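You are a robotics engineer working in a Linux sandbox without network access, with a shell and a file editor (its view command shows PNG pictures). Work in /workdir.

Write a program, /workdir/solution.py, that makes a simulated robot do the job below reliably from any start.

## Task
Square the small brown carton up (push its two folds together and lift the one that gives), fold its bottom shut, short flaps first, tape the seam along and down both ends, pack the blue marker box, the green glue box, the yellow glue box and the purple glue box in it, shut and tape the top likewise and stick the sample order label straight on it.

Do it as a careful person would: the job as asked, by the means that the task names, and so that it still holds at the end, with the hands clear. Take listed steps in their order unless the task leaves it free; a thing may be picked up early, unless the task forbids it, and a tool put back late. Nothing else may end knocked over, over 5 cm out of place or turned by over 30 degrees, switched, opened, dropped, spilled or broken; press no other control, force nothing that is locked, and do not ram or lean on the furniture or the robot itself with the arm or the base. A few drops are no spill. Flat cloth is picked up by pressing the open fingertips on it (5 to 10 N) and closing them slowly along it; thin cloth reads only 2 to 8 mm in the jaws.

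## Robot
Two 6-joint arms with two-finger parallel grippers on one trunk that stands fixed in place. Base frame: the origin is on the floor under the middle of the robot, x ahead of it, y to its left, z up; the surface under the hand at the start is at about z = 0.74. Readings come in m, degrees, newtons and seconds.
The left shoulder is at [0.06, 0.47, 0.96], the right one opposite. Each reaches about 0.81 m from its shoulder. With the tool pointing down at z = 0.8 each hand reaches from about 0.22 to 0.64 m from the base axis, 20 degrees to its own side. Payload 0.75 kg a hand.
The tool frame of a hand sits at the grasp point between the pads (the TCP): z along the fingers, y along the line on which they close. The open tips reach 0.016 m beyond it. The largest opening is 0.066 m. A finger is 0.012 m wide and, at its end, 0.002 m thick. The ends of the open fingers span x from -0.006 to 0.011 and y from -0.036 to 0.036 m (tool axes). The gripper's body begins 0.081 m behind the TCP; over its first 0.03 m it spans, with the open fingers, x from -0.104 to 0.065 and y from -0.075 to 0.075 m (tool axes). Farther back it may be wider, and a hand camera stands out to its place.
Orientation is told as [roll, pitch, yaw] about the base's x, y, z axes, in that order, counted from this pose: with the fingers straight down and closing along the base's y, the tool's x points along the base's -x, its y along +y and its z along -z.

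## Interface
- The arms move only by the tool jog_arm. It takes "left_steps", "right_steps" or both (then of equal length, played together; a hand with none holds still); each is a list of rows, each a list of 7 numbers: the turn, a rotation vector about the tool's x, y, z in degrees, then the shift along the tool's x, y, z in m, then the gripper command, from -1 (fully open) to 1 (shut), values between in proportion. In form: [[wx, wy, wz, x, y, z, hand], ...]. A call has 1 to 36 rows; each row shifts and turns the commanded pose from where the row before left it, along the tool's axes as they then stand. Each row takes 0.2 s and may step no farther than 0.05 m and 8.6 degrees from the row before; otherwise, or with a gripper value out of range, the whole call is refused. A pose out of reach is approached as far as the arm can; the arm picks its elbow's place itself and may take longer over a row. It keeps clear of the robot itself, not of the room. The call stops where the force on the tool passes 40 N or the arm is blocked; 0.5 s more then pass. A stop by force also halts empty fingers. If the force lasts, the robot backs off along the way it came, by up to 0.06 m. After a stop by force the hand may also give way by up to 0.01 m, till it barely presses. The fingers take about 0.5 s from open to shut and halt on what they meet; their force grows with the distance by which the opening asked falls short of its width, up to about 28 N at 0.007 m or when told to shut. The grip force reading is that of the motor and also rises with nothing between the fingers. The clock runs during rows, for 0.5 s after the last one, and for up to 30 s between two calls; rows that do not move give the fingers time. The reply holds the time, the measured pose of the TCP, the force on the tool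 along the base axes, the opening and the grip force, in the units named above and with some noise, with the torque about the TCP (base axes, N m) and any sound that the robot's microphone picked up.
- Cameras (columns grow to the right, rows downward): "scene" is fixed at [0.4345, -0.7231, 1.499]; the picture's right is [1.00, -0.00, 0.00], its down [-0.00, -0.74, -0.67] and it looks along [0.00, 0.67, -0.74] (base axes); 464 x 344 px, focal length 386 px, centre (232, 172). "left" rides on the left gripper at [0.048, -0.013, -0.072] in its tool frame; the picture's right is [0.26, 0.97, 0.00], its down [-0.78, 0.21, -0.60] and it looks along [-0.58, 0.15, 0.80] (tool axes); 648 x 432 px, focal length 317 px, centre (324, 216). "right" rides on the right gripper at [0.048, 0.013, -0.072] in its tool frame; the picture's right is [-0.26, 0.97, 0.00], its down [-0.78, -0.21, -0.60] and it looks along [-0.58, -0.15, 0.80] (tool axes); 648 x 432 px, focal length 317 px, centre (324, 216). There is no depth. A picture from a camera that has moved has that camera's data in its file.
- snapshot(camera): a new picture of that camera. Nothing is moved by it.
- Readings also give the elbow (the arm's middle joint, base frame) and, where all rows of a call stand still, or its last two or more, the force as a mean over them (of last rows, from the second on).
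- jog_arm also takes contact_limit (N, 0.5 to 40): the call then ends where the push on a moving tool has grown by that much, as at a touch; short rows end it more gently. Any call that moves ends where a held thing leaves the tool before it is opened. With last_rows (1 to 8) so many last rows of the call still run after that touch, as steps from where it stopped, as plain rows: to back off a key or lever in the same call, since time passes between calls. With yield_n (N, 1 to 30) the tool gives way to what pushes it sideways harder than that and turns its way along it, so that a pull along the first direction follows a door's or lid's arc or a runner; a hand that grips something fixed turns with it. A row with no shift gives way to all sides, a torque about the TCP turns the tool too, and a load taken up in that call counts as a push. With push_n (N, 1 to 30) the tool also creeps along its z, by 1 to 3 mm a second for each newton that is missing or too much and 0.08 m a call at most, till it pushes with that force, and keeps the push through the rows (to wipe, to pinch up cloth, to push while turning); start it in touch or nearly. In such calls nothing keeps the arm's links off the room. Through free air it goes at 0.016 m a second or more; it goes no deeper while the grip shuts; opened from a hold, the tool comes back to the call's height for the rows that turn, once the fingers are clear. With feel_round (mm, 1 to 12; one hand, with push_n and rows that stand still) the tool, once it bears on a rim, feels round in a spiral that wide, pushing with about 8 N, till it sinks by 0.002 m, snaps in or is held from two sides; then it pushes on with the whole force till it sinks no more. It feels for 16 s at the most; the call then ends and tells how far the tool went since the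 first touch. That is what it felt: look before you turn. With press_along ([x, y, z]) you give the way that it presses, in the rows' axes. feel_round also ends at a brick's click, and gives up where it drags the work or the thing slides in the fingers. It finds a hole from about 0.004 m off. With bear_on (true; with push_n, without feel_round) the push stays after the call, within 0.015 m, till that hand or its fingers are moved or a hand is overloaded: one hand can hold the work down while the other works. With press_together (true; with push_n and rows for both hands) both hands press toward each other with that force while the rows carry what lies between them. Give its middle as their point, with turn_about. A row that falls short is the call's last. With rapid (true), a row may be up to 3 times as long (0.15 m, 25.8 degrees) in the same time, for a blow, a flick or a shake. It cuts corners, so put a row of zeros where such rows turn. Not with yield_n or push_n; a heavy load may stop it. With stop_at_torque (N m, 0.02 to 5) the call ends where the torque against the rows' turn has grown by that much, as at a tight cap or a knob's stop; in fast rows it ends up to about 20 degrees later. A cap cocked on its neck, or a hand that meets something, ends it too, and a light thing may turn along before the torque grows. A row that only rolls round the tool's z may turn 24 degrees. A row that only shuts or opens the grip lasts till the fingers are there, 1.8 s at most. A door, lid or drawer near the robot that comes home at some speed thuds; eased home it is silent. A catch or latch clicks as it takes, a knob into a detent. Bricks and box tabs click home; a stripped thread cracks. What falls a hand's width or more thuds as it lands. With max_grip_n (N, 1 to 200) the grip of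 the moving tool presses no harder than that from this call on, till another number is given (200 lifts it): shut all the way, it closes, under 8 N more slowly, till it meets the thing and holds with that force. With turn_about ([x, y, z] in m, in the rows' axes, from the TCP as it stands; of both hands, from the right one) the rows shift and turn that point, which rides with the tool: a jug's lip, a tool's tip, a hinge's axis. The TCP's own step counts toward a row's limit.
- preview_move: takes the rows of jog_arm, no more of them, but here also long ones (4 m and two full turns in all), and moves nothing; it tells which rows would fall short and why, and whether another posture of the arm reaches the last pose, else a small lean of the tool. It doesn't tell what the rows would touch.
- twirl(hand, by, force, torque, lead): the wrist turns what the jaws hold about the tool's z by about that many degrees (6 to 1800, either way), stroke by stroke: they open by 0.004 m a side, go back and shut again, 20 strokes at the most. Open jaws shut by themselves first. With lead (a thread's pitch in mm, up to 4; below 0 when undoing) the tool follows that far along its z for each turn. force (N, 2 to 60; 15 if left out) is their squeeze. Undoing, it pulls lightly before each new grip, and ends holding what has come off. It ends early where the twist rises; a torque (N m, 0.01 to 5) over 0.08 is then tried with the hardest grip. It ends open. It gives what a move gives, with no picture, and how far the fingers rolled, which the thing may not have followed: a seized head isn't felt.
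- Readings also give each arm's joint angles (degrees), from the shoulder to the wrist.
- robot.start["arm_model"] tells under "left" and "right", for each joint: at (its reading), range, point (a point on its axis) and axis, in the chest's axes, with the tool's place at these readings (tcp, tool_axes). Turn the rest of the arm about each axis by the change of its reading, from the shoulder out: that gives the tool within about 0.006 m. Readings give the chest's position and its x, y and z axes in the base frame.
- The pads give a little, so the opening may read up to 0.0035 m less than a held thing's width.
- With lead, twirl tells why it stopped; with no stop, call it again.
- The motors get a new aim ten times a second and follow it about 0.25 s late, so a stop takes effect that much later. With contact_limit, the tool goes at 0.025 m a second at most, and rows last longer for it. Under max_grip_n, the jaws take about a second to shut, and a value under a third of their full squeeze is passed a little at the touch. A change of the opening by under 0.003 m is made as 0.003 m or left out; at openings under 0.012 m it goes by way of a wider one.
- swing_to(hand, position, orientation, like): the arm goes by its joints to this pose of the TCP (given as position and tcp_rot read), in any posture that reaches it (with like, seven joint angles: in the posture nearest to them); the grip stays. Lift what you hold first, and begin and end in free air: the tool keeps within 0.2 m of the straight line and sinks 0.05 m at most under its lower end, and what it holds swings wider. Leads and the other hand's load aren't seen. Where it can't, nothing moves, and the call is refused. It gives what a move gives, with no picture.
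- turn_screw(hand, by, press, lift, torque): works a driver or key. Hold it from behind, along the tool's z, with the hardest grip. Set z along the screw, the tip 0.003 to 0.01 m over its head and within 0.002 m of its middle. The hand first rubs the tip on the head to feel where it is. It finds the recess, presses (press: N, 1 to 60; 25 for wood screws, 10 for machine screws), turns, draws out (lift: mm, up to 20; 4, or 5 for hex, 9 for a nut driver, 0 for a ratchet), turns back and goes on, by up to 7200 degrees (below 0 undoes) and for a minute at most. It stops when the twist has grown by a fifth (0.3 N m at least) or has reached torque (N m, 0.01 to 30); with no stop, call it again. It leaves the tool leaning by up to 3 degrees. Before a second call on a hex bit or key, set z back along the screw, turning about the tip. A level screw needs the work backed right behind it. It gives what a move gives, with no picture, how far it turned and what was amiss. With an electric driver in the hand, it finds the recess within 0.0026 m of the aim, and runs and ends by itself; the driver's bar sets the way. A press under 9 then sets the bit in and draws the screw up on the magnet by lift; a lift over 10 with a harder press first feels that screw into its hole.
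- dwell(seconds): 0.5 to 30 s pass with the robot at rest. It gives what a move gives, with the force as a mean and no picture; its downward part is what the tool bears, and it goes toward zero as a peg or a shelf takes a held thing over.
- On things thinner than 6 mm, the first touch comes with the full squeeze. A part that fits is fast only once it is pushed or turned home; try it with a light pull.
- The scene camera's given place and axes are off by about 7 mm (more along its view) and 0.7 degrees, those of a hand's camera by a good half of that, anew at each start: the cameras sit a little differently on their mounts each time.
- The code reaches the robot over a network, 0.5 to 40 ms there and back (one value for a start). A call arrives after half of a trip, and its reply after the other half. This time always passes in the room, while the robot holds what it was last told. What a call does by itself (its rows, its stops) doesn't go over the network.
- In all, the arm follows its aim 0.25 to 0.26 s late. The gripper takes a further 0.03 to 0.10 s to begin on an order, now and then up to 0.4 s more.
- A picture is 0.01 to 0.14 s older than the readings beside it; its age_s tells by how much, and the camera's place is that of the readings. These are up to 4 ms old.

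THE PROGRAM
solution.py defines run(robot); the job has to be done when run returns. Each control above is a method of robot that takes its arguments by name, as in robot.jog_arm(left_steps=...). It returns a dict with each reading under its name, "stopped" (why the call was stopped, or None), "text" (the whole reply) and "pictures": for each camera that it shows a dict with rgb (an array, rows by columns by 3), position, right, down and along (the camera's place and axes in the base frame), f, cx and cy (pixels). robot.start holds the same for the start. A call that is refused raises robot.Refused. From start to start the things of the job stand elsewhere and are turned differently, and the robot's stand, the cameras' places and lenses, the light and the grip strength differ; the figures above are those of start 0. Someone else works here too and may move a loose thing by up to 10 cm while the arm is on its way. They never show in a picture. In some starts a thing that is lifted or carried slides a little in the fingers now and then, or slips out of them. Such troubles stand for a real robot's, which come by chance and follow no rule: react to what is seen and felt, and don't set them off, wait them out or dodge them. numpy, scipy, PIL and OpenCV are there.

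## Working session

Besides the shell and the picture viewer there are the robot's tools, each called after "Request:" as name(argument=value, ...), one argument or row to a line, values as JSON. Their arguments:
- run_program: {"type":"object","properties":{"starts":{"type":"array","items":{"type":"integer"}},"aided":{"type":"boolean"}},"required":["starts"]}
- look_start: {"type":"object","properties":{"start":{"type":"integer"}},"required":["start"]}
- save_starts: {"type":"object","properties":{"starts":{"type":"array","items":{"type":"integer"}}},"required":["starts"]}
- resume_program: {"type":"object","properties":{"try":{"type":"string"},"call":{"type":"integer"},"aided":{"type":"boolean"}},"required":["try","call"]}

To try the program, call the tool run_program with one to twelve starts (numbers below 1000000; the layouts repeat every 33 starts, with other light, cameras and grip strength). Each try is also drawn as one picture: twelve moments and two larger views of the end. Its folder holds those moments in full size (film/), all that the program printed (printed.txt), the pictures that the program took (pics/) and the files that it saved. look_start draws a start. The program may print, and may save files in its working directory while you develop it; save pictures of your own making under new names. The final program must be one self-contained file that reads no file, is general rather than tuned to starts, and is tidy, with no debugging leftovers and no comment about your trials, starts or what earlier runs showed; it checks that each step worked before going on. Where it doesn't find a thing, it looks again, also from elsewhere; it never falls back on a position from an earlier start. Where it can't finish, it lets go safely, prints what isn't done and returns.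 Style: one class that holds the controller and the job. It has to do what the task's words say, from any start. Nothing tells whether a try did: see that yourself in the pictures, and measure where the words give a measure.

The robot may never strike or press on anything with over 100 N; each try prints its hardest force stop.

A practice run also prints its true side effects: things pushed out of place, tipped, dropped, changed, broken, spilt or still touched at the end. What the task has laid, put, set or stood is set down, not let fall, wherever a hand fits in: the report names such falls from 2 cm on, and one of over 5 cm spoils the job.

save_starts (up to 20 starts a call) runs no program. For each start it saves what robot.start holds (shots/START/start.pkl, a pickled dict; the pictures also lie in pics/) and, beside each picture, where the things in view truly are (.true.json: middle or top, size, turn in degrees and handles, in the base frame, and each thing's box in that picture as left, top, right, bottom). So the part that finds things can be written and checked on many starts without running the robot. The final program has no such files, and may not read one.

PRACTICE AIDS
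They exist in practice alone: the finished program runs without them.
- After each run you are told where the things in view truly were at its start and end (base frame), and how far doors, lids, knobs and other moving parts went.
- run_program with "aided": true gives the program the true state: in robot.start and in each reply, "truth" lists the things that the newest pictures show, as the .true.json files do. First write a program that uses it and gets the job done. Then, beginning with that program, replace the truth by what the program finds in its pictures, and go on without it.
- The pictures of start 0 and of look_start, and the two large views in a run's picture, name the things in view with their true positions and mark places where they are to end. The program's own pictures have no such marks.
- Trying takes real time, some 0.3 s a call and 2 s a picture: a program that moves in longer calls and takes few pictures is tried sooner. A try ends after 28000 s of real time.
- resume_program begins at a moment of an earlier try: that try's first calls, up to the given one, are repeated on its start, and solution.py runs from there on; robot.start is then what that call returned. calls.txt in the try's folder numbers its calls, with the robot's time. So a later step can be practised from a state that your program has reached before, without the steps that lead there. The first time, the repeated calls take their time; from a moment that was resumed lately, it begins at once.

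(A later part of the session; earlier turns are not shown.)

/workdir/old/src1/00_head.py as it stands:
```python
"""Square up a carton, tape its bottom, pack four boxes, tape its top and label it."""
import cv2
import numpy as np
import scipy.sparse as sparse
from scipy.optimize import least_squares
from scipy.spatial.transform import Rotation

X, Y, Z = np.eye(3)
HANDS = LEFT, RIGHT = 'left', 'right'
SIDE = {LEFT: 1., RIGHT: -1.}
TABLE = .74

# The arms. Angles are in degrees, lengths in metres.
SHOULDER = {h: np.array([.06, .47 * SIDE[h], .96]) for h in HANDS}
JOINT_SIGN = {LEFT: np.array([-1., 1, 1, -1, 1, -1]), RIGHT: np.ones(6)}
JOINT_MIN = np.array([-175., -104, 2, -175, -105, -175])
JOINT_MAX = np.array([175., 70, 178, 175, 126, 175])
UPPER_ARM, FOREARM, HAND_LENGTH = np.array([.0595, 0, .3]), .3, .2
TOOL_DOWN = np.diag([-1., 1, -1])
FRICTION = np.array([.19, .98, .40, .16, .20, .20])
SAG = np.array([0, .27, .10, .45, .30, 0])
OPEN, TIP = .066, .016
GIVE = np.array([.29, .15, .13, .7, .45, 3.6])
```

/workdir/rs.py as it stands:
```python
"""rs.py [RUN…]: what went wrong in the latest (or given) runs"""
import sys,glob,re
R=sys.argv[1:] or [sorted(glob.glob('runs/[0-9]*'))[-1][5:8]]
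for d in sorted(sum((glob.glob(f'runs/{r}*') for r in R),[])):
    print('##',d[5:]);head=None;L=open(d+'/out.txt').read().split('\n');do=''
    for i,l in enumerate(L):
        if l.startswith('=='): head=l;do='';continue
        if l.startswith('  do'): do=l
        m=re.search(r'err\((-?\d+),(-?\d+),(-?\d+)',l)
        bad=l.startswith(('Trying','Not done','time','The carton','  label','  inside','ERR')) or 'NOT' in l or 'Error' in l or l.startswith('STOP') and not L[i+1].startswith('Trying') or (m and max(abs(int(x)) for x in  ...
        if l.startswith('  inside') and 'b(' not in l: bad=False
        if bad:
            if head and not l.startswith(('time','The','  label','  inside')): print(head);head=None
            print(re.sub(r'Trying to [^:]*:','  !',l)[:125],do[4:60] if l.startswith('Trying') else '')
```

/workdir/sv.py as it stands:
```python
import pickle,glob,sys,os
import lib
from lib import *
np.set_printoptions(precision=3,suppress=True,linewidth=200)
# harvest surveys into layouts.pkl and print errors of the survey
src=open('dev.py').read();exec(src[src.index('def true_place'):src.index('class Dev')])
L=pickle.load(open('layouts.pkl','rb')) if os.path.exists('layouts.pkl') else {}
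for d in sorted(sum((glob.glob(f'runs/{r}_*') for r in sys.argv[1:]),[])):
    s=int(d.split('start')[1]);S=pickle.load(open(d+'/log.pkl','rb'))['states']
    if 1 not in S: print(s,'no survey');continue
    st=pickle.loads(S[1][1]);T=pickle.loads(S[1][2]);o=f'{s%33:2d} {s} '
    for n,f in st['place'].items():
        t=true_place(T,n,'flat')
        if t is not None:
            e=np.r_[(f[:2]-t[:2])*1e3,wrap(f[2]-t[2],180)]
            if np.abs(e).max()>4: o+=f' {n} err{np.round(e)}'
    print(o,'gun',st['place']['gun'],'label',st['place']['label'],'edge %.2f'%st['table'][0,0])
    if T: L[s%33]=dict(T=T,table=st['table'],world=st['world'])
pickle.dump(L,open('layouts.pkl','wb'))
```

```bash
cd /workdir && python3 rs.py; python3 sv.py 090
```

```text
## 090_start101
== 1 make room n39 t45
  ! stopped in row 6 (left hand): the held thing left the tool; the commanded pose is now the measured one  land [0.44, 0.56, 0] [0]
== 2 square the carton up n94 t206
  ! stopped in row 5 (left hand): the force on the tool passed its limit at 48 N (the readings are fro  action [28, -90] [0, 0]
  ! stopped in row 5 (left hand): the force on the tool passed its limit at 47 N (the readings are fro  action [28, -90] [0, 0]
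== 4 fold the short bottom flaps n206 t407
  see 219 carton NOT (370,-50,-20,90,2,100,2,100) moved(0,0,0) err(-1,-6,-2) 0.69 227 0.69 228 upended 11 
== 6 tape the bottom n238 t469
  see 281 carton NOT (368,-44,-17,90,90,100,90,100) moved(0,0,0) err(-1,-5,1) 0.71 129 0.34 71 upended 11 
== 8 turn the carton over n294 t580
  see 311 carton NOT (380,25,-25,90,0,0,0,0) moved(0,0,0) err(-2,-6,0) 0.69 187 0.35 88 upright 11 
== 10 pack the yellow box n337 t669
AttributeError: 'NoneType' object has no attribute 'pose' 
time 669.2 calls 338 
## 090_start103
== 0 look over the table n0 t0
  see 37 gun NOT 0.53 369 0.49 313 flat 4 
  ! the gun is not to be seen 
== 4 fold the short bottom flaps n190 t318
  see 203 carton NOT (370,-50,-20,90,1,100,1,100) moved(0,0,0) err(-3,-4,-2) 0.70 229 0.59 191 upended 11 
== 5 fold the long bottom flaps n209 t354
  ! the carton is not where it was  action [48] [0, 0]
== 8 turn the carton over n291 t509
  see 311 carton NOT (380,25,-25,90,0,0,0,0) moved(0,0,0) err(-1,-3,3) 0.72 201 0.31 76 upright 11 
== 9 spread the top flaps n317 t565
  see 335 carton NOT (379,27,-27,90,-19,-19,-19,-19) moved(0,0,0) err(-1,-2,0) 0.71 200 0.71 201 upright 11 
== 10 pack the yellow box n341 t610
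AttributeError: 'NoneType' object has no attribute 'pose' 
time 610.5 calls 342 
## 090_start104
== 10 pack the yellow box n249 t496
AttributeError: 'NoneType' object has no attribute 'pose' 
time 496.0 calls 250 
## 090_start106
== 4 fold the short bottom flaps n136 t252
  see 149 carton NOT (370,-50,-20,90,1,100,1,100) moved(0,0,0) err(-3,-1,-2) 0.69 235 0.68 235 upended 11 
== 5 fold the long bottom flaps n155 t288
  see 166 carton NOT (372,-46,-18,90,52,100,52,100) moved(0,0,0) err(0,4,0) 0.72 251 0.70 275 upended 11 
== 6 tape the bottom n172 t319
  ! the carton is not where it was  stroke [] [0, 0]
  see 193 carton NOT (371,-47,-17,87,53,100,81,95) moved(0,0,0) err(-1,3,1) 0.47 181 0.21 35 upended 11 
  see 197 carton NOT (371,-47,-17,87,53,100,81,95) moved(0,0,0) err(-1,3,1) 0.46 344 0.17 91 upended 11 
  see 201 carton NOT (371,-47,-17,87,53,100,81,95) moved(0,0,0) err(-1,3,1) 0.43 434 0.20 41 upended 11 
  ! the carton is not to be seen  stroke [] [0, 0]
  see 212 carton NOT (371,-47,-17,87,53,100,81,95) moved(0,0,0) err(-1,3,1) 0.52 179 0.14 33 upended 11 
  see 216 carton NOT (371,-47,-17,87,53,100,81,95) moved(0,0,0) err(-1,3,1) 0.46 327 0.19 96 upended 11 
  see 220 carton NOT (371,-47,-17,87,53,100,81,95) moved(0,0,0) err(-1,3,1) 0.42 424 0.13 96 upended 11 
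  ! the carton is not to be seen  stroke [] [0, 0]
  see 231 carton NOT (371,-47,-17,87,53,100,81,95) moved(0,0,0) err(-1,3,1) 0.52 181 0.13 31 upended 11 
  see 235 carton NOT (371,-47,-17,87,53,100,81,95) moved(0,0,0) err(-1,3,1) 0.45 325 0.19 83 upended 11 
  see 239 carton NOT (371,-47,-17,87,53,100,81,95) moved(0,0,0) err(-1,3,1) 0.41 403 0.14 98 upended 11 
  ! the carton is not to be seen  stroke [] [0, 0]
Not done: tape the bottom; put the gun down; turn the carton over; spread the top flaps; pack the yellow box; pack the purple 
time 496.4 calls 256 
 2 101  carton err[-3. -5.  0.] gun err[-7. -2.  0.] label err[-4. -3.  0.] yellow err[-0. -5. -0.] green err[ 0. -6. -0.] blue err[-1. -5. -1.] gun [ 0.409 -0.469 -8.766] label [ 0.375 -0.297 -7.976] edge 0.10
 4 103  gun [ 0.406 -0.571  9.385] label [ 0.409 -0.394  9.675] edge 0.16
 5 104  gun err[4. 4. 0.] blue err[-3.  4.  0.] gun [ 0.48  -0.473 17.45 ] label [ 0.389 -0.28   4.875] edge 0.10
 7 106  gun [ 0.394 -0.392 10.117] label [ 0.474 -0.258  0.216] edge 0.12
```

```bash
cd /workdir && wc -l src/* && cat src/00_head.py src/40_boxes.py
```

```text
   73 src/00_head.py
  167 src/05_math.py
  114 src/06_solid.py
   68 src/07_calibration.py
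  158 src/08_vision.py
  188 src/10_motion.py
  136 src/20_plan.py
  157 src/30_see.py
  174 src/40_boxes.py
  286 src/50_carton.py
  111 src/60_tape.py
   97 src/70_label.py
   77 src/80_job.py
    4 src/99_run.py
 1810 total
"""Square up a carton, tape its bottom, pack four boxes, tape its top and label it."""
from contextlib import suppress
from functools import partial
from itertools import combinations, product
from types import SimpleNamespace

import cv2
import numpy as np
from scipy.optimize import least_squares
from scipy.sparse import csgraph
from scipy.spatial.transform import Rotation

X, Y, Z = np.eye(3)
HANDS = LEFT, RIGHT = 'left', 'right'
SIDE, OTHER = {LEFT: 1., RIGHT: -1.}, {LEFT: RIGHT, RIGHT: LEFT}
TABLE = .74
TRIES = 8

# The arms. Angles are in degrees, lengths in metres.
SHOULDER = {h: np.array([.06, .47 * SIDE[h], .96]) for h in HANDS}
JOINT_SIGN = {LEFT: np.array([-1., 1, 1, -1, 1, -1]), RIGHT: np.ones(6)}
JOINT_MIN = np.array([-175., -104, 2, -175, -105, -175])
JOINT_MAX = np.array([175., 70, 178, 175, 126, 175])
UPPER_ARM, FOREARM, HAND_LENGTH = np.array([.0595, 0, .3]), .3, .2
TOOL_DOWN = np.diag([-1., 1, -1])
FRICTION = np.array([.19, .98, .40, .16, .20, .20])
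SAG = np.array([0, .27, .10, .45, .30, 0])
ARM_MASSES, SHOULDER_TORQUE = np.array([1.26, 1.18, .485]), 14.
OPEN, TIP = .066, .016
GIVE = np.array([.29, .15, .13, .7, .45, 3.6])

# Spheres that fill a hand, in the tool's axes: x, y, z, radius, and the jaw that they ride on.
HAND_SPHERES = np.array([(0, jaw * y, z, r, jaw) for jaw in (-1, 1) for y, z, r in (
    (.001, .011, .005), (.004, -.003, .009), (.008, -.022, .015), (.013, -.052, .024))]
    + [(0, y, -.093, .023, 0) for y in (-.058, -.02, .02, .058)]
    + [(.042, y, -.094, .024, 0) for y in (-.012, .012)]
    + [(x, 0, -.125, .033, 0) for x in (-.045, -.083)] + [(0, 0, z, .037, 0) for z in (-.13, -.17, -.21)])
CUBE = np.array(list(product((-.5, .5), repeat=3)))

# Postures that show the table from many sides, and the spread of each arm's errors.
SURVEY = np.array([[-8., 3, 81, 29, 105, 50], [-35, -27, 154, 85, 57, 115], [-42, -41, 138, 83, 70, 122],
                   [-14, 25, 68, 87, 106, 68], [31, 14, 68, 33, 109, 40], [29, 36, 66, 5, 71, -92],
                   [65, 12, 87, -58, 88, -87], [65, -38, 139, -91, 22, -133], [70, -8, 130, -121, 30, -111],
                   [68, -18, 132, -41, 45, -3], [13, -13, 100, 14, 88, 13]])
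SPREAD = np.array([1.5, .7, .7, 4, 2, 3, .003, .003, .003, .4, .4, .01, .004, .004, .004, .4, .4, .4])
REST = np.array([13., -13, 90, 0, 88, 13])

# The things. The carton's length, width and height are those between its creases.
LENGTH, WIDTH, HEIGHT, BOARD = .24, .17, .101, .0035
LONG_FLAP, SHORT_FLAP = .087, .082
BOXES = {'yellow': (.11, .053, .028), 'purple': (.11, .053, .028), 'green': (.102, .042, .042), 'blue': (.14, .04, .04)}
LABEL, DROOP, FEEDER, FEEDER_TOP = (.114, .076, .0005), 13, (.12, .118, .075), .816
ROLLER, SLANTS = np.array([.1415, -.0505, 0]), (50, 42, 34, 28, 22, 14, 6)
EMPTY = SimpleNamespace(points=np.zeros((1, 3)), width=0, mass=0, tip=TIP * Z)

# Where the carton is best shut and best packed.
SEALING, FILLING = np.array([.37, -.05, -20]), np.array([.38, .025, -25])

# For each box: its place and yaw in the carton, its roll, the tool's tilt, how far beside its place it comes down,
# and by how much the fingers open to let it go.
PACKING = {'yellow': ((0, .04, 0), 0, 18, 0, 0, .006), 'purple': ((.031, -.031, 0), -90, 0, 22, 0, .006),
           'green': ((-.021, -.029, 0), -90, 0, 22, -.012, .005), 'blue': ((-.011, -.006, .043), -90, 0, 22, 0, .02)}

# The stages of the carton, with the angles of its walls, long flaps and short flaps, and how far they may be off in each stance.
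STAGES = [('flat', 2, 0, 0), ('lying', 25, 0, 0), ('lying', 50, 0, 0), ('lying', 85, 0, 0),
          *((stance, 90, *flaps) for stance in ('upended', 'upright') for flaps in ((0, 0), (0, 100), (52, 100), (90, 100)))]
LOOSENESS = {'flat': [.01] * 5, 'lying': [10, 3, 3, 3, 3], 'upended': [3, 15, 15, 15, 15], 'upright': [.5, 15, 15, 15, 15]}

# Colours: least and most hue, and least saturation.
COLOURS = {'brown': (15, 44, .2), 'orange': (12, 42, .42), 'yellow': (43, 70, .22), 'green': (120, 180, .17),
           'purple': (250, 330, .14), 'blue': (200, 240, .35), 'table': (180, 225, .13)}
CELL = .005
GRID = np.stack(np.meshgrid(np.arange(.1, 1.05, CELL), np.arange(-.75, .75, CELL), indexing='ij'), -1)

    # ---- The boxes

    def pick(self, name, hand, turn, tilt, roll=0., back=0.):
        """Take a box across its width, with the tool tilted along it. The box turns and rolls to fit the jaws."""
        def at(z):
            box = flat_pose(*self.place[name][:2], self.place[name][2] + turn, TABLE + z + abs(roll) / 3000)
            return {hand: box @ pose(size[2] / 2 * Z, rx(roll)) @ pose(-size[2] / 2 * Z) @ grasp}

        size, self.gap[hand] = BOXES[name], OPEN
        grasp = pose((-back, 0, size[2] - .004), pointing(X, tilt))
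        self.park(OTHER[hand])
        self.reach(at(.1))
        self.confirm(name, hand)
        self.move(at(.045))
        self.settle(hand)
        self.move(at(0), speed=.08)
        self.grip({hand: 0}, force=15)
        self.expect(abs(self.opening(hand) - size[1]) < .006, f'the {name} box is not in the fingers')
        box = inverse(grasp)
        self.held[hand] = SimpleNamespace(name=name, pose=box, points=beads(cuboid(box, size, (size[2] / 2 + .004) * Z)),
                                          width=size[1], mass=.08, tip=TIP * Z)
        del self.world[name]
        self.move(at(.07))
        self.inspect(hand, hand, .004)

    def put(self, hand, figures):
        """Set the box in a hand down on the table."""
        box = self.held[hand]
        low = flat_pose(*figures, TABLE + .001) @ inverse(box.pose)
        self.reach({hand: shifted(low, .07 * Z)})
        self.move({hand: low}, speed=.08)
        self.grip({hand: OPEN})
        self.held[hand] = None
        self.shift({hand: .08 * Z})
        self.note(box.name, figures)

    def fetch(self, name):
        """Take a box in the way that suits its place in the carton."""
        self.perform(partial(self.pick, name, LEFT), [(turn, PACKING[name][3], roll) for roll in (0, -10, 10) for turn in (0, 180)],
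                     [LEFT], [name])

    def put_aside(self, name):
        """Move a box out of the zones, to a place from which it can be packed."""
        def free(figures):
            points = beads(resting_shape(name, figures)[name][0], .02)
            return (distance(points, self.zones).min() > .01 and distance(points, self.solids([name, 'table'])).min() > .022
                    and distance(points, [self.table]).max() == 0)

        def land(hand, *figures):
            self.put(hand, figures)
            if self.rehearsal and not self.feasible(self.fetch, name):
                raise Trouble('the box could not be taken up again')

        def carry_off(hand, *grasp):
            self.pick(name, hand, *grasp)
            self.perform(partial(land, hand), spots, [hand])

        spots = sorted(product(np.arange(.22, .68, .02), np.arange(.16, .66, .02), (-90, -45, 0, 45, 90, 180)),
                       key=lambda f: np.hypot(f[0] - .3, f[1] - .55) + (f[2] % 90) / 1000)
        spots = list(filter(free, spots))
        grasps = sorted(product([LEFT], (0, 180, -15, 15, 165, 195, -25, 25, 155, 205), (10, -15, 25, -30, 35, 45),
                                (0, -12, 12), (0, .025)),
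                        key=lambda g: 2 * abs(wrap(g[1], 180)) + abs(g[2]) + 2 * abs(g[3]) + 500 * g[4])
        if self.held[LEFT]:
            self.perform(partial(land, LEFT), spots, [LEFT])
        else:
            self.perform(carry_off, grasps, [LEFT], [name])

    def make_room(self):
        """Clear the boxes out of the carton's way, and bring it to where it can be squared up."""
        def workable(figures, wary=0):
            self.wary, self.world = wary, {name: solids for name, solids in self.world.items() if name not in BOXES}
            if np.any(figures != self.place['carton'][:3]):
                self.drag(figures)
            self.upend()

        here = self.place['carton'][:3]
        places = [here, *np.array(list(product(np.arange(.33, .5, .02), np.arange(-.13, .18, .02), (-90, -100, -80, -72, -64))))]
        places.sort(key=lambda f: norm((f - (.43, -.05, -90)) * [1, 1, .003]) - .04 * (f is here))
        goal = next((f for wary in (1, .4, 0) for f in places if self.feasible(workable, f, wary)), None)
        self.expect(goal is not None, 'there is no room to square the carton up')
        zones = [cuboid(flat_pose(*f), (.42, .285, .1)) for f in np.linspace(here, goal, 5)]
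        zones += [cuboid(flat_pose(*goal), (.24, .15, .1), -.28 * X), cuboid(flat_pose(*goal), (.32, .5, .1), (-.085, -.1, 0)),
                  cuboid(flat_pose(*FILLING), (.14, .3, .1), .14 * Y), *disc(flat_pose(*FILLING), .175, .1, (0, 0, 0))]
        self.zones = zones
        for name in sorted(BOXES, key=lambda name: -self.place[name][1]):
            if distance(beads(self.world[name][0], .02), zones).min() < .002:
                self.put_aside(name)
        for k in range(4):
            here = self.place['carton'][:3]
            if norm((here - goal) * [1, 1, .003]) < .02 and self.feasible(workable, here):
                return
            self.drag(goal + bool(k) * np.clip(goal - here, [-.005, -.005, -1], [.005, .005, 1]))
        raise Trouble('the carton does not slide into place')

    def pack(self, name):
        """Set a box into its place in the carton."""
        def lower(lean, turn):
            def at(z, x=0., y=0., more=0):
                box = floor @ pose((x, y, z), ry(-lean - more) @ rx(roll)) @ pose(-height * Z, rz(yaw + turn))
                return {LEFT: box @ inverse(self.held[LEFT].pose)}

            height = BOXES[name][2] - .004
            floor = flat_pose(*self.place['carton'][:3], TABLE + .005 + height + .023 * sin(roll)) @ pose(middle)
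            off, up = -.03 if roll else .025, TABLE - floor[2, 3]
            way = [at(up + .26, 0, off, 12), at(up + .19, 0, off, 6), at(up + .13, beside, off / 2)]
            self.reach(way[0])
            self.confirm('carton')
            self.move(*way[1:], at(min(.05, up + .12), beside), speed=.1)
            self.settle(LEFT)
            self.move(at(0), speed=.03)
            self.grip({LEFT: self.held[LEFT].width + spare})
            self.held[LEFT] = None
            self.move(at(min(.04, up + .12)), *way[::-1])

        middle, yaw, roll, _, beside, spare = PACKING[name]
        if name in self.world:
            if not self.feasible(self.fetch, name):
                self.put_aside(name)
            self.fetch(name)
        if self.held[LEFT]:
            self.perform(lower, product((0, 3, 6, 9), (0, 180) if roll else (0,)), [LEFT], ['carton'])
        if roll:
            self.perform(self.shove, product((0, 3, 6, 9), (0, 180)), [LEFT], ['carton'])
        self.look_inside(name)

    def shove(self, lean, turn):
        """Push the box that lies lengthwise against its wall, to leave room for those that lie crosswise."""
        def at(y, z, roll):
            R = ry(-lean) @ rx(roll) @ pointing(X, 0) @ rz(turn)
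            return {LEFT: flat_pose(*self.place['carton'][:3]) @ tips(np.array([0, y, z]), R)}

        self.gap[LEFT] = 0
        self.reach(at(.005, .24, 3))
        self.move(at(.005, .06, 3))
        self.move(at(.005, .02, 3), speed=.06)
        self.move(at(.032, .02, 12), speed=.03)
        self.move(at(.015, .03, 6), at(.005, .24, 3))

    def nudge(self, start, end, z, lean, turn):
        """Push a box away from an end wall."""
        def at(x, up=0.):
            return {LEFT: flat_pose(*self.place['carton'][:3]) @ tips(np.array([x * way, 0, z + up]), pointing(way * X, lean) @ rz(turn))}

        way, self.gap[LEFT] = np.sign(start), .04
        self.reach(at(.03, .24 - z))
        self.move(at(.05, .13 - z), at(abs(start), .04), at(abs(start)), speed=.07)
        self.move(at(abs(end)), speed=.02)
        self.move(at(abs(end) + .012, .03), at(.05, .13 - z), at(.03, .24 - z))

    def look_inside(self, name):
        """See that a box lies in the carton, out of the sweep of the short flaps, and whether the carton has moved."""
        if self.rehearsal:
            return
        self.gap[LEFT] = OPEN
        self.travel({LEFT: self.vantage(LEFT, self.rim()[:3, 3], np.array([-.02, .03, .33]))})
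        view, top = self.confirm('carton', LEFT), .005 + PACKING[name][0][2] + BOXES[name][2]
        points = level(TABLE + top)
        inside = distance(points, [cuboid(self.rim(), (LENGTH, WIDTH, 1))]) == 0
        cast = np.median(sample(view.rgb, project(view, points))[inside], axis=0) / view.white
        view.white, view.odds = view.white * np.sqrt(cast / cast.mean()), {}
        along = carry(inverse(self.rim()), points[inside & (overhead([view], name, TABLE + top) > .2)])[:, 0]
        if len(along) * CELL ** 2 < .001:
            self.note(name, self.place['carton'][:3])
            raise Trouble(f'the {name} box is not in the carton')
        limit = .12 - np.sqrt(.084 ** 2 - (.097 - top) ** 2)
        for way in (1, -1) * (self.tries < TRIES - 1):
            far = np.percentile(way * along, 97)
            if far > limit:
                self.perform(partial(self.nudge, way * min(far + .03, .1), way * (limit + .008), max(top - .024, .02)),
                             product((20, 12, 28), (180, 0)), [LEFT], ['carton'])
                raise Trouble(f'the {name} box lay in the way of a flap')
        del self.place[name]
```

```bash
cd /workdir && cat src/10_motion.py src/80_job.py src/99_run.py
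```

```text
class Packer:
    """The controller and the job."""

    def __init__(self, robot):
        self.robot = robot
        self.reply = robot.start
        self.heard = ''
        self.tries = 0
        self.random = np.random.default_rng(0)

        # The arms: their models, what they were told, and what they hold and push.
        self.nominal = {h: arm_model(h) for h in HANDS}
        self.arm = dict(self.nominal)
        self.aim = {h: self.read(h) for h in HANDS}
        self.adrift = {h: True for h in HANDS}
        self.goal = {h: self.joints(h) for h in HANDS}
        self.lead = {h: np.zeros(6) for h in HANDS}
        self.trim = {h: np.zeros(6) for h in HANDS}
        self.gap = {h: OPEN for h in HANDS}
        self.push = {h: np.zeros(3) for h in HANDS}
        self.held = {h: None for h in HANDS}

        # Planning: whether motions are only thought through and need room to spare, the wrists' postures and what may be touched.
        self.rehearsal, self.wary = False, 0
        self.flip = {}
        self.touching = ()

        # The room: the figures of the things, and the cuboids that fill them and the furniture.
        self.white, self.mount, self.lens = {}, {}, pose()
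        self.stance = 'flat'
        self.place = {}
        self.world = {'table': [block([-1, -2, 0], [2, 2, TABLE])], 'stand': [block([-1, -.65, 0], [.182, .65, .838])],
                      'leaflet': leaflet_solids(np.zeros((0, 3)))}
        self.table = None
        self.zones = []
        self.home = {}
        self.doubtful, self.alarms = set(), set()

    # ---- Readings and motion

    def call(self, name, **arguments):
        if self.rehearsal:
            return None
        reply = getattr(self.robot, name)(**arguments)
        self.heard += ''.join(line for line in reply['text'].splitlines() if line.startswith('heard'))
        if 'left_position' in reply:
            self.reply = reply
        return reply

    def expect(self, good, trouble):
        if not (good or self.rehearsal):
            raise Trouble(trouble)

    def listen(self, sound, trouble):
        """Expect a sound since the last time."""
        heard, self.heard = self.heard, ''
        self.expect(sound in heard, trouble)

    def read(self, hand):
        R = Rotation.from_euler('xyz', self.reply[hand + '_tcp_rot'], degrees=True).as_matrix() @ TOOL_DOWN
        return pose(self.reply[hand + '_position'], R)

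    def joints(self, hand):
        return np.delete(self.reply[hand + '_joint angles'], 2)

    def target(self, hand):
        return forward(self.arm[hand], self.goal[hand])

    def tool(self, hand):
        """Where the tool truly is."""
        if self.rehearsal:
            return self.target(hand)
        q = self.joints(hand)
        return forward(self.arm[hand], q) @ inverse(forward(self.nominal[hand], q)) @ self.read(hand)

    def opening(self, hand):
        return self.reply[hand + '_finger_gap']

    def command(self, hand):
        """The pose to ask for so that the arm gets to its goal despite friction, sag and load, and pushes as it should."""
        T, axes, origins = chain(self.arm[hand], self.goal[hand])
        held = self.held[hand] or EMPTY
        own, load, pushing = (np.sum(axes * np.cross(point - origins, force), axis=1) for point, force in (
            (origins[3] + .08 * T[:3, 2], 9.81 * Z), (carry(T, held.points.mean(0)), 9.81 * held.mass * Z),
            (carry(T, held.tip), self.push[hand])))
        q = self.goal[hand] + FRICTION * self.lead[hand] + self.trim[hand]
        return forward(self.nominal[hand], np.clip(q + SAG * own + GIVE * (load + pushing), JOINT_MIN + .1, JOINT_MAX - .1))

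    def play(self, paths, hold=1, gaps=None, pushes=None, **options):
        """Follow lists of joint angles, one for each row, while the openings and the pushes go over to new ones."""
        if self.rehearsal:
            return self.imagine(paths, gaps or {})
        count = max(len(p) for p in paths.values()) + hold
        gaps = {h: (self.gap[h], (gaps or {}).get(h, self.gap[h])) for h in paths}
        pushes = {h: (self.push[h], (pushes or {}).get(h, self.push[h])) for h in paths}
        for first in range(0, count, 36):
            steps = {}
            for hand, path in paths.items():
                rows = steps[hand + '_steps'] = []
                for k in range(first, min(first + 36, count)):
                    q = path[min(k, len(path) - 1)]
                    step, self.goal[hand] = q - self.goal[hand], q
                    share = min(1, (k + 1) / len(path))
                    self.gap[hand], self.push[hand] = (a + share * (b - a) for a, b in (gaps[hand], pushes[hand]))
                    self.lead[hand] = np.clip(self.lead[hand] + step / .06, -1, 1)
                    self.trim[hand] = self.trim[hand] * np.exp(-np.abs(step).max() / 15)
                    aim = self.command(hand)
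                    far, turn = apart(self.aim[hand], aim)
                    aim = blend(self.aim[hand], aim, 1 / max(1, far / .0495, turn / 8.5))
                    row, self.aim[hand] = inverse(self.aim[hand]) @ aim, aim
                    shut = float(np.clip(1 - 2 * self.gap[hand] / OPEN, -1, 1))
                    rows.append([*rotvec(row[:3, :3]).tolist(), *row[:3, 3].tolist(), shut])
            stopped = self.call('jog_arm', **steps, **options)['stopped']
            if stopped:
                for hand in HANDS:
                    self.adopt(hand)
                raise Trouble(stopped)
        return None

    def adopt(self, hand):
        """After a stop, go on from where the arm has got to."""
        self.goal[hand], self.lead[hand], self.trim[hand] = self.joints(hand), np.zeros(6), np.zeros(6)
        self.push[hand], self.adrift[hand] = np.zeros(3), True
        self.aim[hand] = self.command(hand)

    def move(self, *marks, speed=.12, turn=30., **options):
        """Take the tools along straight lines through marks, each of which has a pose for one hand or both."""
        poses = {h: [self.target(h)] for h in HANDS if any(h in mark for mark in marks)}
        for mark in marks:
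            legs = {h: (way[-1], mark.get(h, way[-1])) for h, way in poses.items()}
            seconds = max(max(far / speed, angle / turn) for far, angle in (apart(*leg) for leg in legs.values()))
            rows = int(seconds / .2 - 1e-6) + 1
            for hand, way in poses.items():
                way += [blend(*legs[hand], (k + 1) / rows) for k in range(rows)]
        paths = {}
        for hand, way in poses.items():
            path = min(postures(self.arm[hand], np.array(way)), key=lambda q: np.abs(q[0] - self.goal[hand]).sum())
            if leeway(path[1:]).min() < 0 or np.abs(np.diff(path, axis=0)).max() > 30:
                raise Trouble(f'the {hand} arm cannot follow its way')
            paths[hand] = path[1:]
        self.play(paths, **options)

    def shift(self, steps, **options):
        self.move({h: shifted(self.target(h), step) for h, step in steps.items()}, **options)

    def sweep(self, ways):
        """Take the arms through lists of joint angles."""
        paths = {}
        for hand, way in ways.items():
            paths[hand], start = [], self.goal[hand]
            for end in way:
                marks = forward(self.arm[hand], np.linspace(start, end, 9))
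                far, angle = np.max([apart(a, b) for a, b in zip(marks, marks[1:])], axis=0) * 8
                rows = int(max(far / .04, angle / 7.5, np.abs(end - start).max() / 9) * (1.5 if self.held[hand] else 1)) + 1
                paths[hand] += list(np.linspace(start, end, rows + 1)[1:])
                start = end
        self.play(paths)

    def settle(self, *hands, tolerance=.0015):
        """In free air, take out what is left between the goal and the arm."""
        for _ in range(3):
            off = [h for h in hands if apart(self.tool(h), self.target(h))[0] > tolerance]
            if not off:
                return
            for hand in off:
                q = nearest_posture(self.arm[hand], self.tool(hand), self.goal[hand])
                error = self.goal[hand] - (self.joints(hand) if q is None or abs(q[4]) < 15 else q)
                wrong = np.abs(error) > tolerance * np.array([45, 45, 60, 100, 100, 200])
                behind = np.sign(error) == np.sign(self.lead[hand])
                self.trim[hand] = self.trim[hand] + wrong * error * np.where(behind, 1, .5)
                self.lead[hand] = np.where(wrong, np.sign(error), self.lead[hand])
            self.play({h: [self.goal[h]] for h in off})

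    def anchor(self, hand):
        """In free air, make the robot's commanded pose known again."""
        aim = self.command(hand)
        angles = Rotation.from_matrix(aim[:3, :3] @ TOOL_DOWN).as_euler('xyz', degrees=True)
        like = np.insert(self.goal[hand], 2, 0)
        self.call('swing_to', hand=hand, position=aim[:3, 3].tolist(), orientation=angles.tolist(), like=like.tolist())
        self.aim[hand], self.adrift[hand] = aim, False

    def grip(self, gaps, force=200):
        self.play({h: [self.goal[h]] for h in gaps}, hold=5, gaps=gaps, **{'max_grip_n': force} if force else {})

    def press(self, pushes):
        self.play({h: [self.goal[h]] * 4 for h in pushes}, pushes=pushes)

    # ---- The job

    def steps(self):
        sealing, filling = partial(self.handily, SEALING), partial(self.handily, FILLING)
        return {'look over the table': self.survey,
                'make room': self.make_room,
                'square the carton up': self.square,
                'stand it on its top': self.upend,
                'fold the short bottom flaps': self.crease,
                'fold the long bottom flaps': partial(sealing, self.fold),
                'tape the bottom': partial(sealing, self.tape),
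                'put the gun down': self.return_gun,
                'turn the carton over': partial(filling, self.turn_over),
                'spread the top flaps': partial(filling, self.flare),
                **{f'pack the {name} box': partial(filling, partial(self.pack, name)) for name in BOXES},
                'fold the short top flaps': partial(sealing, self.crease),
                'fold the long top flaps': partial(sealing, self.fold),
                'tape the top': partial(sealing, self.tape),
                'put the gun back': self.return_gun,
                'stick the label on': partial(filling, self.label),
                'rub the label down': partial(filling, self.rub_label),
                'take the hands away': partial(self.park, *HANDS)}

    def withdraw(self):
        """Take the hands off the work. What has slipped out of them lies somewhere below."""
        for hand, held in self.held.items():
            self.push[hand] = np.zeros(3)
            if held and abs(self.opening(hand) - held.width) > .007:
                T, self.held[hand] = self.tool(hand) @ held.pose, None
                self.note(held.name, [*T[:2, 3], heading(T)])
                self.doubtful.add(held.name)
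        for hand in HANDS:
            with suppress(Trouble):
                self.grip({hand: 0 if self.held[hand] else max(self.gap[hand], min(OPEN, self.opening(hand) + .02))}, None)
        for hand, (back, up) in product(HANDS, ((.02, .015), (0, .04), (0, .04))):
            if self.clearance(hand, self.goal[hand]) < .06:
                with suppress(Trouble):
                    self.shift({hand: up * Z - back * self.target(hand)[:3, 2]}, speed=.06)

    def attempt(self, title, step):
        """Do a step. After trouble, take the hands away, look again at the things concerned and start it over."""
        self.doubtful, self.alarms = set(), set()
        for self.tries in range(TRIES):
            try:
                for name in sorted(self.doubtful & set(self.place) & set(self.world)):
                    self.watch(name)
                    self.doubtful.remove(name)
                step()
                return True
            except (Trouble, self.robot.Refused) as trouble:
                print(f'Trying to {title}: {trouble}')
                self.withdraw()
        return False

    def free_hands(self):
        if self.held[LEFT]:
            self.put_aside(self.held[LEFT].name)
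        if self.held[RIGHT] and self.held[RIGHT].name == 'gun':
            self.return_gun()
        if self.held[RIGHT]:
            self.grip({RIGHT: OPEN})
            self.held[RIGHT] = None

    def give_up(self):
        """Put down what the hands hold, and take them away."""
        for step in self.free_hands, partial(self.park, *HANDS):
            self.attempt('clear up', step)

    def work(self):
        steps = self.steps()
        for k, (title, step) in enumerate(steps.items()):
            if not self.attempt(title, step):
                self.give_up()
                print('Not done:', '; '.join(list(steps)[k:]))
                return
        print('The carton is packed, taped and labelled.')


def run(robot):
    Packer(robot).work()
```

```bash
cd /workdir && cat src/20_plan.py src/30_see.py
```

```text
    # ---- Planning

    def body(self, hand, q):
        held = self.held[hand] or EMPTY
        return spheres(self.arm[hand], q, max(self.gap[hand], held.width), held.points)

    def solids(self, skip=()):
        return [solid for name, solids in self.world.items() if name not in skip for solid in solids]

    def nearness(self, name, skip):
        """How far a thing stays from the others."""
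        return distance(np.vstack([beads(part) for part in self.world[name]]), self.solids([name, *skip])).min()

    def clearance(self, hand, q, skip=()):
        """How far the arm stays from itself and from the things in the room."""
        centres, radii = self.body(hand, q)
        own = between((centres[..., :-11, :], radii[:-11]), (centres[..., -8:, :], radii[-8:]))
        return np.minimum((distance(centres, self.solids(skip)) - radii).min(-1), own)

    def spacing(self, q):
        """How far the two arms stay from the distance at which the robot would stop them."""
        return between(*(self.body(h, q[h]) for h in HANDS)) - .015

    def strength(self, hand, q):
        """How much of the shoulder's torque is left over, as a share of it."""
        T, axes, origins = chain(self.arm[hand], q)
        levers = np.stack([origins[..., 2, :], origins[..., 3, :], T[..., :3, 3]], -2) - origins[..., :1, :]
        weights = 9.81 * (ARM_MASSES + (self.held[hand] or EMPTY).mass * Z)
        return 1 - np.abs(np.sum(np.cross(weights @ levers, Z) * axes[..., 1, :], -1)) / SHOULDER_TORQUE

    def imagine(self, paths, gaps):
        """Go through a motion in thought, and object if it comes too near to a joint's end or to anything."""
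        count = max(len(path) for path in paths.values())
        q = {h: np.array(paths.get(h, [self.goal[h]])) for h in HANDS}
        q = {h: path[np.minimum(np.arange(count), len(path) - 1)] for h, path in q.items()}
        self.gap.update(gaps)
        for hand in paths:
            spare = leeway(q[hand]) - 2, np.abs(q[hand][:, 4]) - 8, 50 * self.strength(hand, q[hand])
            if np.min(spare) < 2 * self.wary:
                raise Trouble(f'the {hand} arm would come to its limits')
            if self.clearance(hand, q[hand], (*self.touching, *['table'] * bool(self.wary))).min() < .001 + .005 * self.wary:
                raise Trouble(f'the {hand} arm would touch something')
            self.goal[hand] = q[hand][-1]
        if self.spacing(q).min() < 0:
            raise Trouble('the arms would meet')

    def feasible(self, action, *variant):
        """Whether an action gets through its rehearsal."""
        state = vars(self)
        self.__dict__ = {key: value.copy() if isinstance(value, dict) else value for key, value in state.items()}
        self.rehearsal = True
        try:
            action(*variant)
            return True
        except Trouble:
            return False
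        finally:
            self.__dict__ = state

    def perform(self, action, variants=((),), hands=HANDS, touching=()):
        """Do the first feasible variant of an action, with the wrists either way round."""
        before = self.flip, self.touching
        try:
            for variant, flips in product(variants, product((0, 1), repeat=len(hands))):
                self.flip, self.touching = {**before[0], **dict(zip(hands, flips))}, touching
                if self.feasible(action, *variant):
                    self.doubtful = self.doubtful | set(touching)
                    return action(*variant)
            raise Trouble('the arms cannot get at it')
        finally:
            self.flip, self.touching = before

    def reach(self, mark):
        """Bring the tools to these poses through free air."""
        ends = {h: postures(self.arm[h], T)[self.flip[h]] for h, T in mark.items()}
        if min(leeway(q) for q in ends.values()) < 0:
            raise Trouble('the place is out of reach')
        self.travel(ends)

    def park(self, *hands):
        self.travel({h: REST for h in hands})

    def route(self, hand, end, scatter):
        """Joint angles that lead to a posture past everything and the other arm, or None."""
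        def room(q):
            return np.min([self.clearance(hand, q), self.spacing({**self.goal, hand: q}), .02 + self.strength(hand, q) / 3], 0)

        def free(a, b):
            q = np.linspace(a, b, int(np.abs(b - a).max() / 2) + 2)
            return (room(q) > np.minimum(.025, (at_ends + norm(q[:, None] - ends) / 2000).min(1) - .003)).all()

        arm, ends = self.arm[hand], np.array([self.goal[hand], end])
        at_ends = room(ends)
        if free(*ends):
            return [end]
        lifted = [nearest_posture(arm, shifted(T, far * way), q) for q, T in zip(ends, forward(arm, ends))
                  for far in (.04, .08, .14, .2) for way in (Z, -T[:3, 2], unit(Z - X + SIDE[hand] * Y))]
        share = np.clip(self.random.uniform(-.3, 1.3, (400, 1)), 0, 1)
        spread = scatter * self.random.normal(size=(400, 6)) * self.random.random((400, 1)) * [35, 25, 25, 40, 30, 40]
        nodes = np.clip(ends[0] + share * (ends[1] - ends[0]) + spread, JOINT_MIN + 4, JOINT_MAX - 4)
        nodes = np.vstack([nodes, REST] + [q for q in lifted if q is not None])
        nodes = np.vstack([ends, nodes[(room(nodes) > .03) & (leeway(nodes) > 3)]])
        cost = norm((nodes[:, None] - nodes) * [1.5, 1.5, 1.2, .7, .7, .5]) ** 1.1 + 15
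        for _ in range(600):
            after = csgraph.dijkstra(cost, indices=1, return_predecessors=True)[1]
            path = [0]
            while path[-1] >= 0:
                path.append(after[path[-1]])
            if path[-2] != 1:
                break
            legs = sorted(zip(path, path[1:-1]), key=min)
            blocked = next(((a, b) for a, b in legs if not free(nodes[a], nodes[b])), None)
            if not blocked:
                return list(nodes[path[1:-1]])
            cost[blocked] = cost[blocked[::-1]] = 0
        return None

    def travel(self, ends):
        """Bring one arm or both to these postures through free air. An arm that is in the way goes to rest first."""
        if self.rehearsal:
            return self.imagine({h: [q] for h, q in ends.items()}, {})
        for _ in range(6):
            todo = [(h, q) for h, q in ends.items() if np.abs(self.goal[h] - q).max() > .01]
            if not todo:
                return None
            aside = [(OTHER[h], REST) for h, _ in todo if np.abs(self.goal[OTHER[h]] - REST).max() > .01]
            ways = ((h, self.route(h, q, scatter)) for scatter in (1, 2, .5, 1.5) for h, q in todo + aside
                    if self.spacing({**self.goal, h: q}) > -.005)
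            hand, way = next((found for found in ways if found[1]), (None, None))
            if not way:
                break
            self.sweep({hand: way})
            if self.adrift[hand] or np.abs(self.joints(hand) - way[-1]).max() > 15 or apart(self.tool(hand), self.target(hand))[0] > .012:
                self.anchor(hand)
        raise Trouble('there is no free way for the arms')

    # ---- Seeing

    def shape(self, name, stance=None):
        return partial(carton_shape, stance or self.stance) if name == 'carton' else partial(resting_shape, name)

    def spread(self, name, stance=None):
        return np.array([.03, .03, 15] + LOOSENESS[stance or self.stance] * (name == 'carton'))

    def note(self, name, figures):
        """Keep where a thing is, and the room that it takes up."""
        self.place[name] = figures = np.array(figures, float)
        if name == 'gun':
            self.world[name] = gun_solids(resting(name, figures))
        elif name == 'label':
            self.world['feeder'] = [cuboid(flat_pose(*figures), FEEDER, (.025, 0, FEEDER[2] / 2))]
        if name != 'gun':
            self.world[name], = self.shape(name)(figures).values()

    def picture(self, camera):
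        shot = self.call('snapshot', camera=camera)['pictures'][camera]
        told = pose(shot['position'], np.column_stack([shot['right'], shot['down'], shot['along']]))
        view = SimpleNamespace(hand=camera, pose=told @ self.lens, rgb=np.ascontiguousarray(shot['rgb']), odds={},
                               white=self.white.get(camera), f=shot['f'], centre=np.array([shot['cx'], shot['cy']]) - .5)
        if camera in HANDS:
            self.mount[camera], view.q = inverse(self.read(camera)) @ told, self.joints(camera)
            view.mount = inverse(forward(self.nominal[camera], view.q)) @ told
            view.pose = camera_pose(view, self.arm[camera])
        return view

    def vantage(self, hand, point, offset):
        """A free posture in which the camera sees a point, clear of the fingers, from about this offset."""
        for nearer in np.arange(0, 1, .1):
            eye = point + offset + nearer * (SHOULDER[hand] + (.2, -.1 * SIDE[hand], .25) - point - offset)
            camera = pose(eye, frame(point - eye, X) @ rz(np.arange(0, 360, 15)) @ rx(-15))
            q = postures(self.arm[hand], camera @ inverse(self.mount[hand])).reshape(-1, 6)
            q = q[(leeway(q) > 6) & (np.abs(q[:, 4]) > 15)]
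            q = q[self.clearance(hand, q) > .04] if len(q) else q
            if len(q):
                return min(q, key=lambda p: np.abs(p - self.goal[hand]).sum() + np.abs(p - REST).sum())
        return REST

    def guesses(self, name, views, within):
        """Ways in which a thing may stand: as it was last or, failing that, otherwise and within this distance of there."""
        stance, figures = self.stance, self.place.get(name, np.array([.45, 0, -90 * (name == 'carton')]))
        if name in self.place:
            yield stance, figures
        if not within:
            return
        ways = [(stance, figures)]
        if name == 'carton':
            early = stance in ('flat', 'lying') or (stance == 'upended' and figures[[5, 7]].max() < 45)
            ways = ways[:name in self.place] + [(way, np.r_[figures[:3], shear, flaps * 2])
                                                for k, (way, shear, *flaps) in enumerate(STAGES) if way == stance or (early and k < 5)]
        floor = level(TABLE + .01)
        allowed = (norm(GRID - figures[:2]) < within) & (distance(floor, [self.table]) == 0)
        allowed &= distance(floor, self.solids((name, 'table', 'stand') + ('feeder',) * (name == 'label'))) > .01
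        for stance, figures in ways:
            for found in search(views, self.shape(name, stance), figures, allowed, 2 if name == 'carton' else 4):
                yield stance, found

    def recognise(self, name, views, within, least=.65):
        """Find a thing in pictures, with at least this share of its outline in place."""
        fits = []
        for stance, figures in self.guesses(name, views, within):
            found = fit(views, self.shape(name, stance), figures, self.spread(name, stance))
            if found.share > least and found.count > 25:
                fits.append((found, stance))
                if found.share > .85 and found.count > 40:
                    break
        if fits:
            found, self.stance = max(fits, key=lambda f: f[0].count * f[0].share ** 2)
            self.note(name, found.figures)
        return bool(fits)

    def watch(self, name, hands=HANDS):
        """Look at a thing from the sides, and from elsewhere if it isn't found there."""
        if self.rehearsal:
            return
        views = []
        self.gap.update({h: OPEN for h in hands if not self.held[h]})
        for offset, within, least in ((-.08, .26, .33), .15, .72), ((-.2, .15, .4), .3, .65), ((.05, .3, .4), 2, .55):
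            point = np.mean(self.world[name], axis=(0, 1))
            self.travel({h: self.vantage(h, point, np.array(offset) * (1, SIDE[h], 1)) for h in hands})
            views += [self.picture(h) for h in hands]
            if self.recognise(name, views, within, least):
                self.align_scene()
                return
        raise Trouble(f'the {name} is not to be seen')

    def confirm(self, name, camera='scene'):
        """With the hands over a thing, see that it is still there. What was doubted in this step has been looked at anew."""
        if self.rehearsal:
            return None
        view, spread = self.picture(camera), self.spread(name)
        spread[3:] /= 10
        found = fit([view], self.shape(name), self.place[name], spread, .02)
        change = found.figures - self.place[name]
        there = found.wrong < found.count + 10 and norm(change[:2]) < .012 and abs(change[2]) < 6
        if not there and (name, camera) not in self.alarms:
            self.alarms.add((name, camera))
            self.doubtful.add(name)
            raise Trouble(f'the {name} is not where it was')
        if there and camera in HANDS and found.share > .8:
            self.note(name, found.figures)
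        return view

    def inspect(self, hand, camera, slide, droop=.5):
        """See that a thing is still in the hand, and how it sits there now."""
        def shape(figures):
            return dict(list(posed_shape(held.name, T @ screw(figures) @ held.pose).items())[:1])

        held, T = self.held[hand], self.tool(hand)
        if not self.rehearsal:
            self.expect(abs(self.opening(hand) - held.width) < .007, f'the {held.name} is no longer in the fingers')
            views, spread = [self.picture(camera)], np.array([slide, slide / 5, slide, droop, 5, .5])
            fits = (fit(views, shape, np.r_[0, 0, 0, 0, swing, 0.], spread, .015) for swing in (0, 7, 14, -7, 21))
            change = screw(next((found.figures for found in fits if found.share > .6 and found.count > 30), np.zeros(6)))
            held.pose, held.points = change @ held.pose, carry(change, held.points)

    def align_scene(self):
        """Make the scene camera agree with the hands' cameras on where the things are."""
        view = self.picture('scene')
        view.white = self.white.setdefault('scene', white_balance([view]))
        shapes = [self.shape(name)(self.place[name]) for name in self.place if name in self.world and name != 'label']
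        self.lens = self.lens @ correction(view, shapes)

    def survey(self):
        """Tour the table with both cameras, work out the arms' errors from what they see, and find the things."""
        tour = SURVEY + self.random.normal(0, 2, SURVEY.shape) * bool(self.white)
        self.travel({h: tour[0] for h in HANDS})
        views = []
        for q in tour:
            self.sweep({h: [q] for h in HANDS})
            views += [self.picture(h) for h in HANDS]
        self.white = {h: white_balance([view for view in views if view.hand == h]) for h in HANDS}
        pairs, rays = shared_points(views)
        arms = calibration(views, pairs, rays)
        self.expect(arms, 'the pictures do not fit together')
        self.arm, self.place = arms, {}
        self.world = {name: self.world[name] for name in ('table', 'stand')}
        for view in views:
            view.white, view.pose = self.white[view.hand], camera_pose(view, arms[view.hand])
        self.world['leaflet'] = leaflet_solids(triangulated(views, pairs, rays))
        self.table = table_top(views)
        for name in 'carton', 'gun', 'label', *BOXES:
            self.expect(self.recognise(name, views, 2, .55), f'the {name} is not to be seen')
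        motion = levelling(views, [(self.shape(name), self.place[name]) for name in ('gun', *BOXES)])
        for hand in HANDS:
            arms[hand].base = motion @ arms[hand].base
        for view in views:
            view.pose = motion @ view.pose
        for name in self.place:
            self.recognise(name, views, 0, .55)
        self.home = dict(self.place)
        self.align_scene()
        self.world['beside'] = [block([0, self.table[:, 1].max() + .03, 0], [2, 2, .8])]
```

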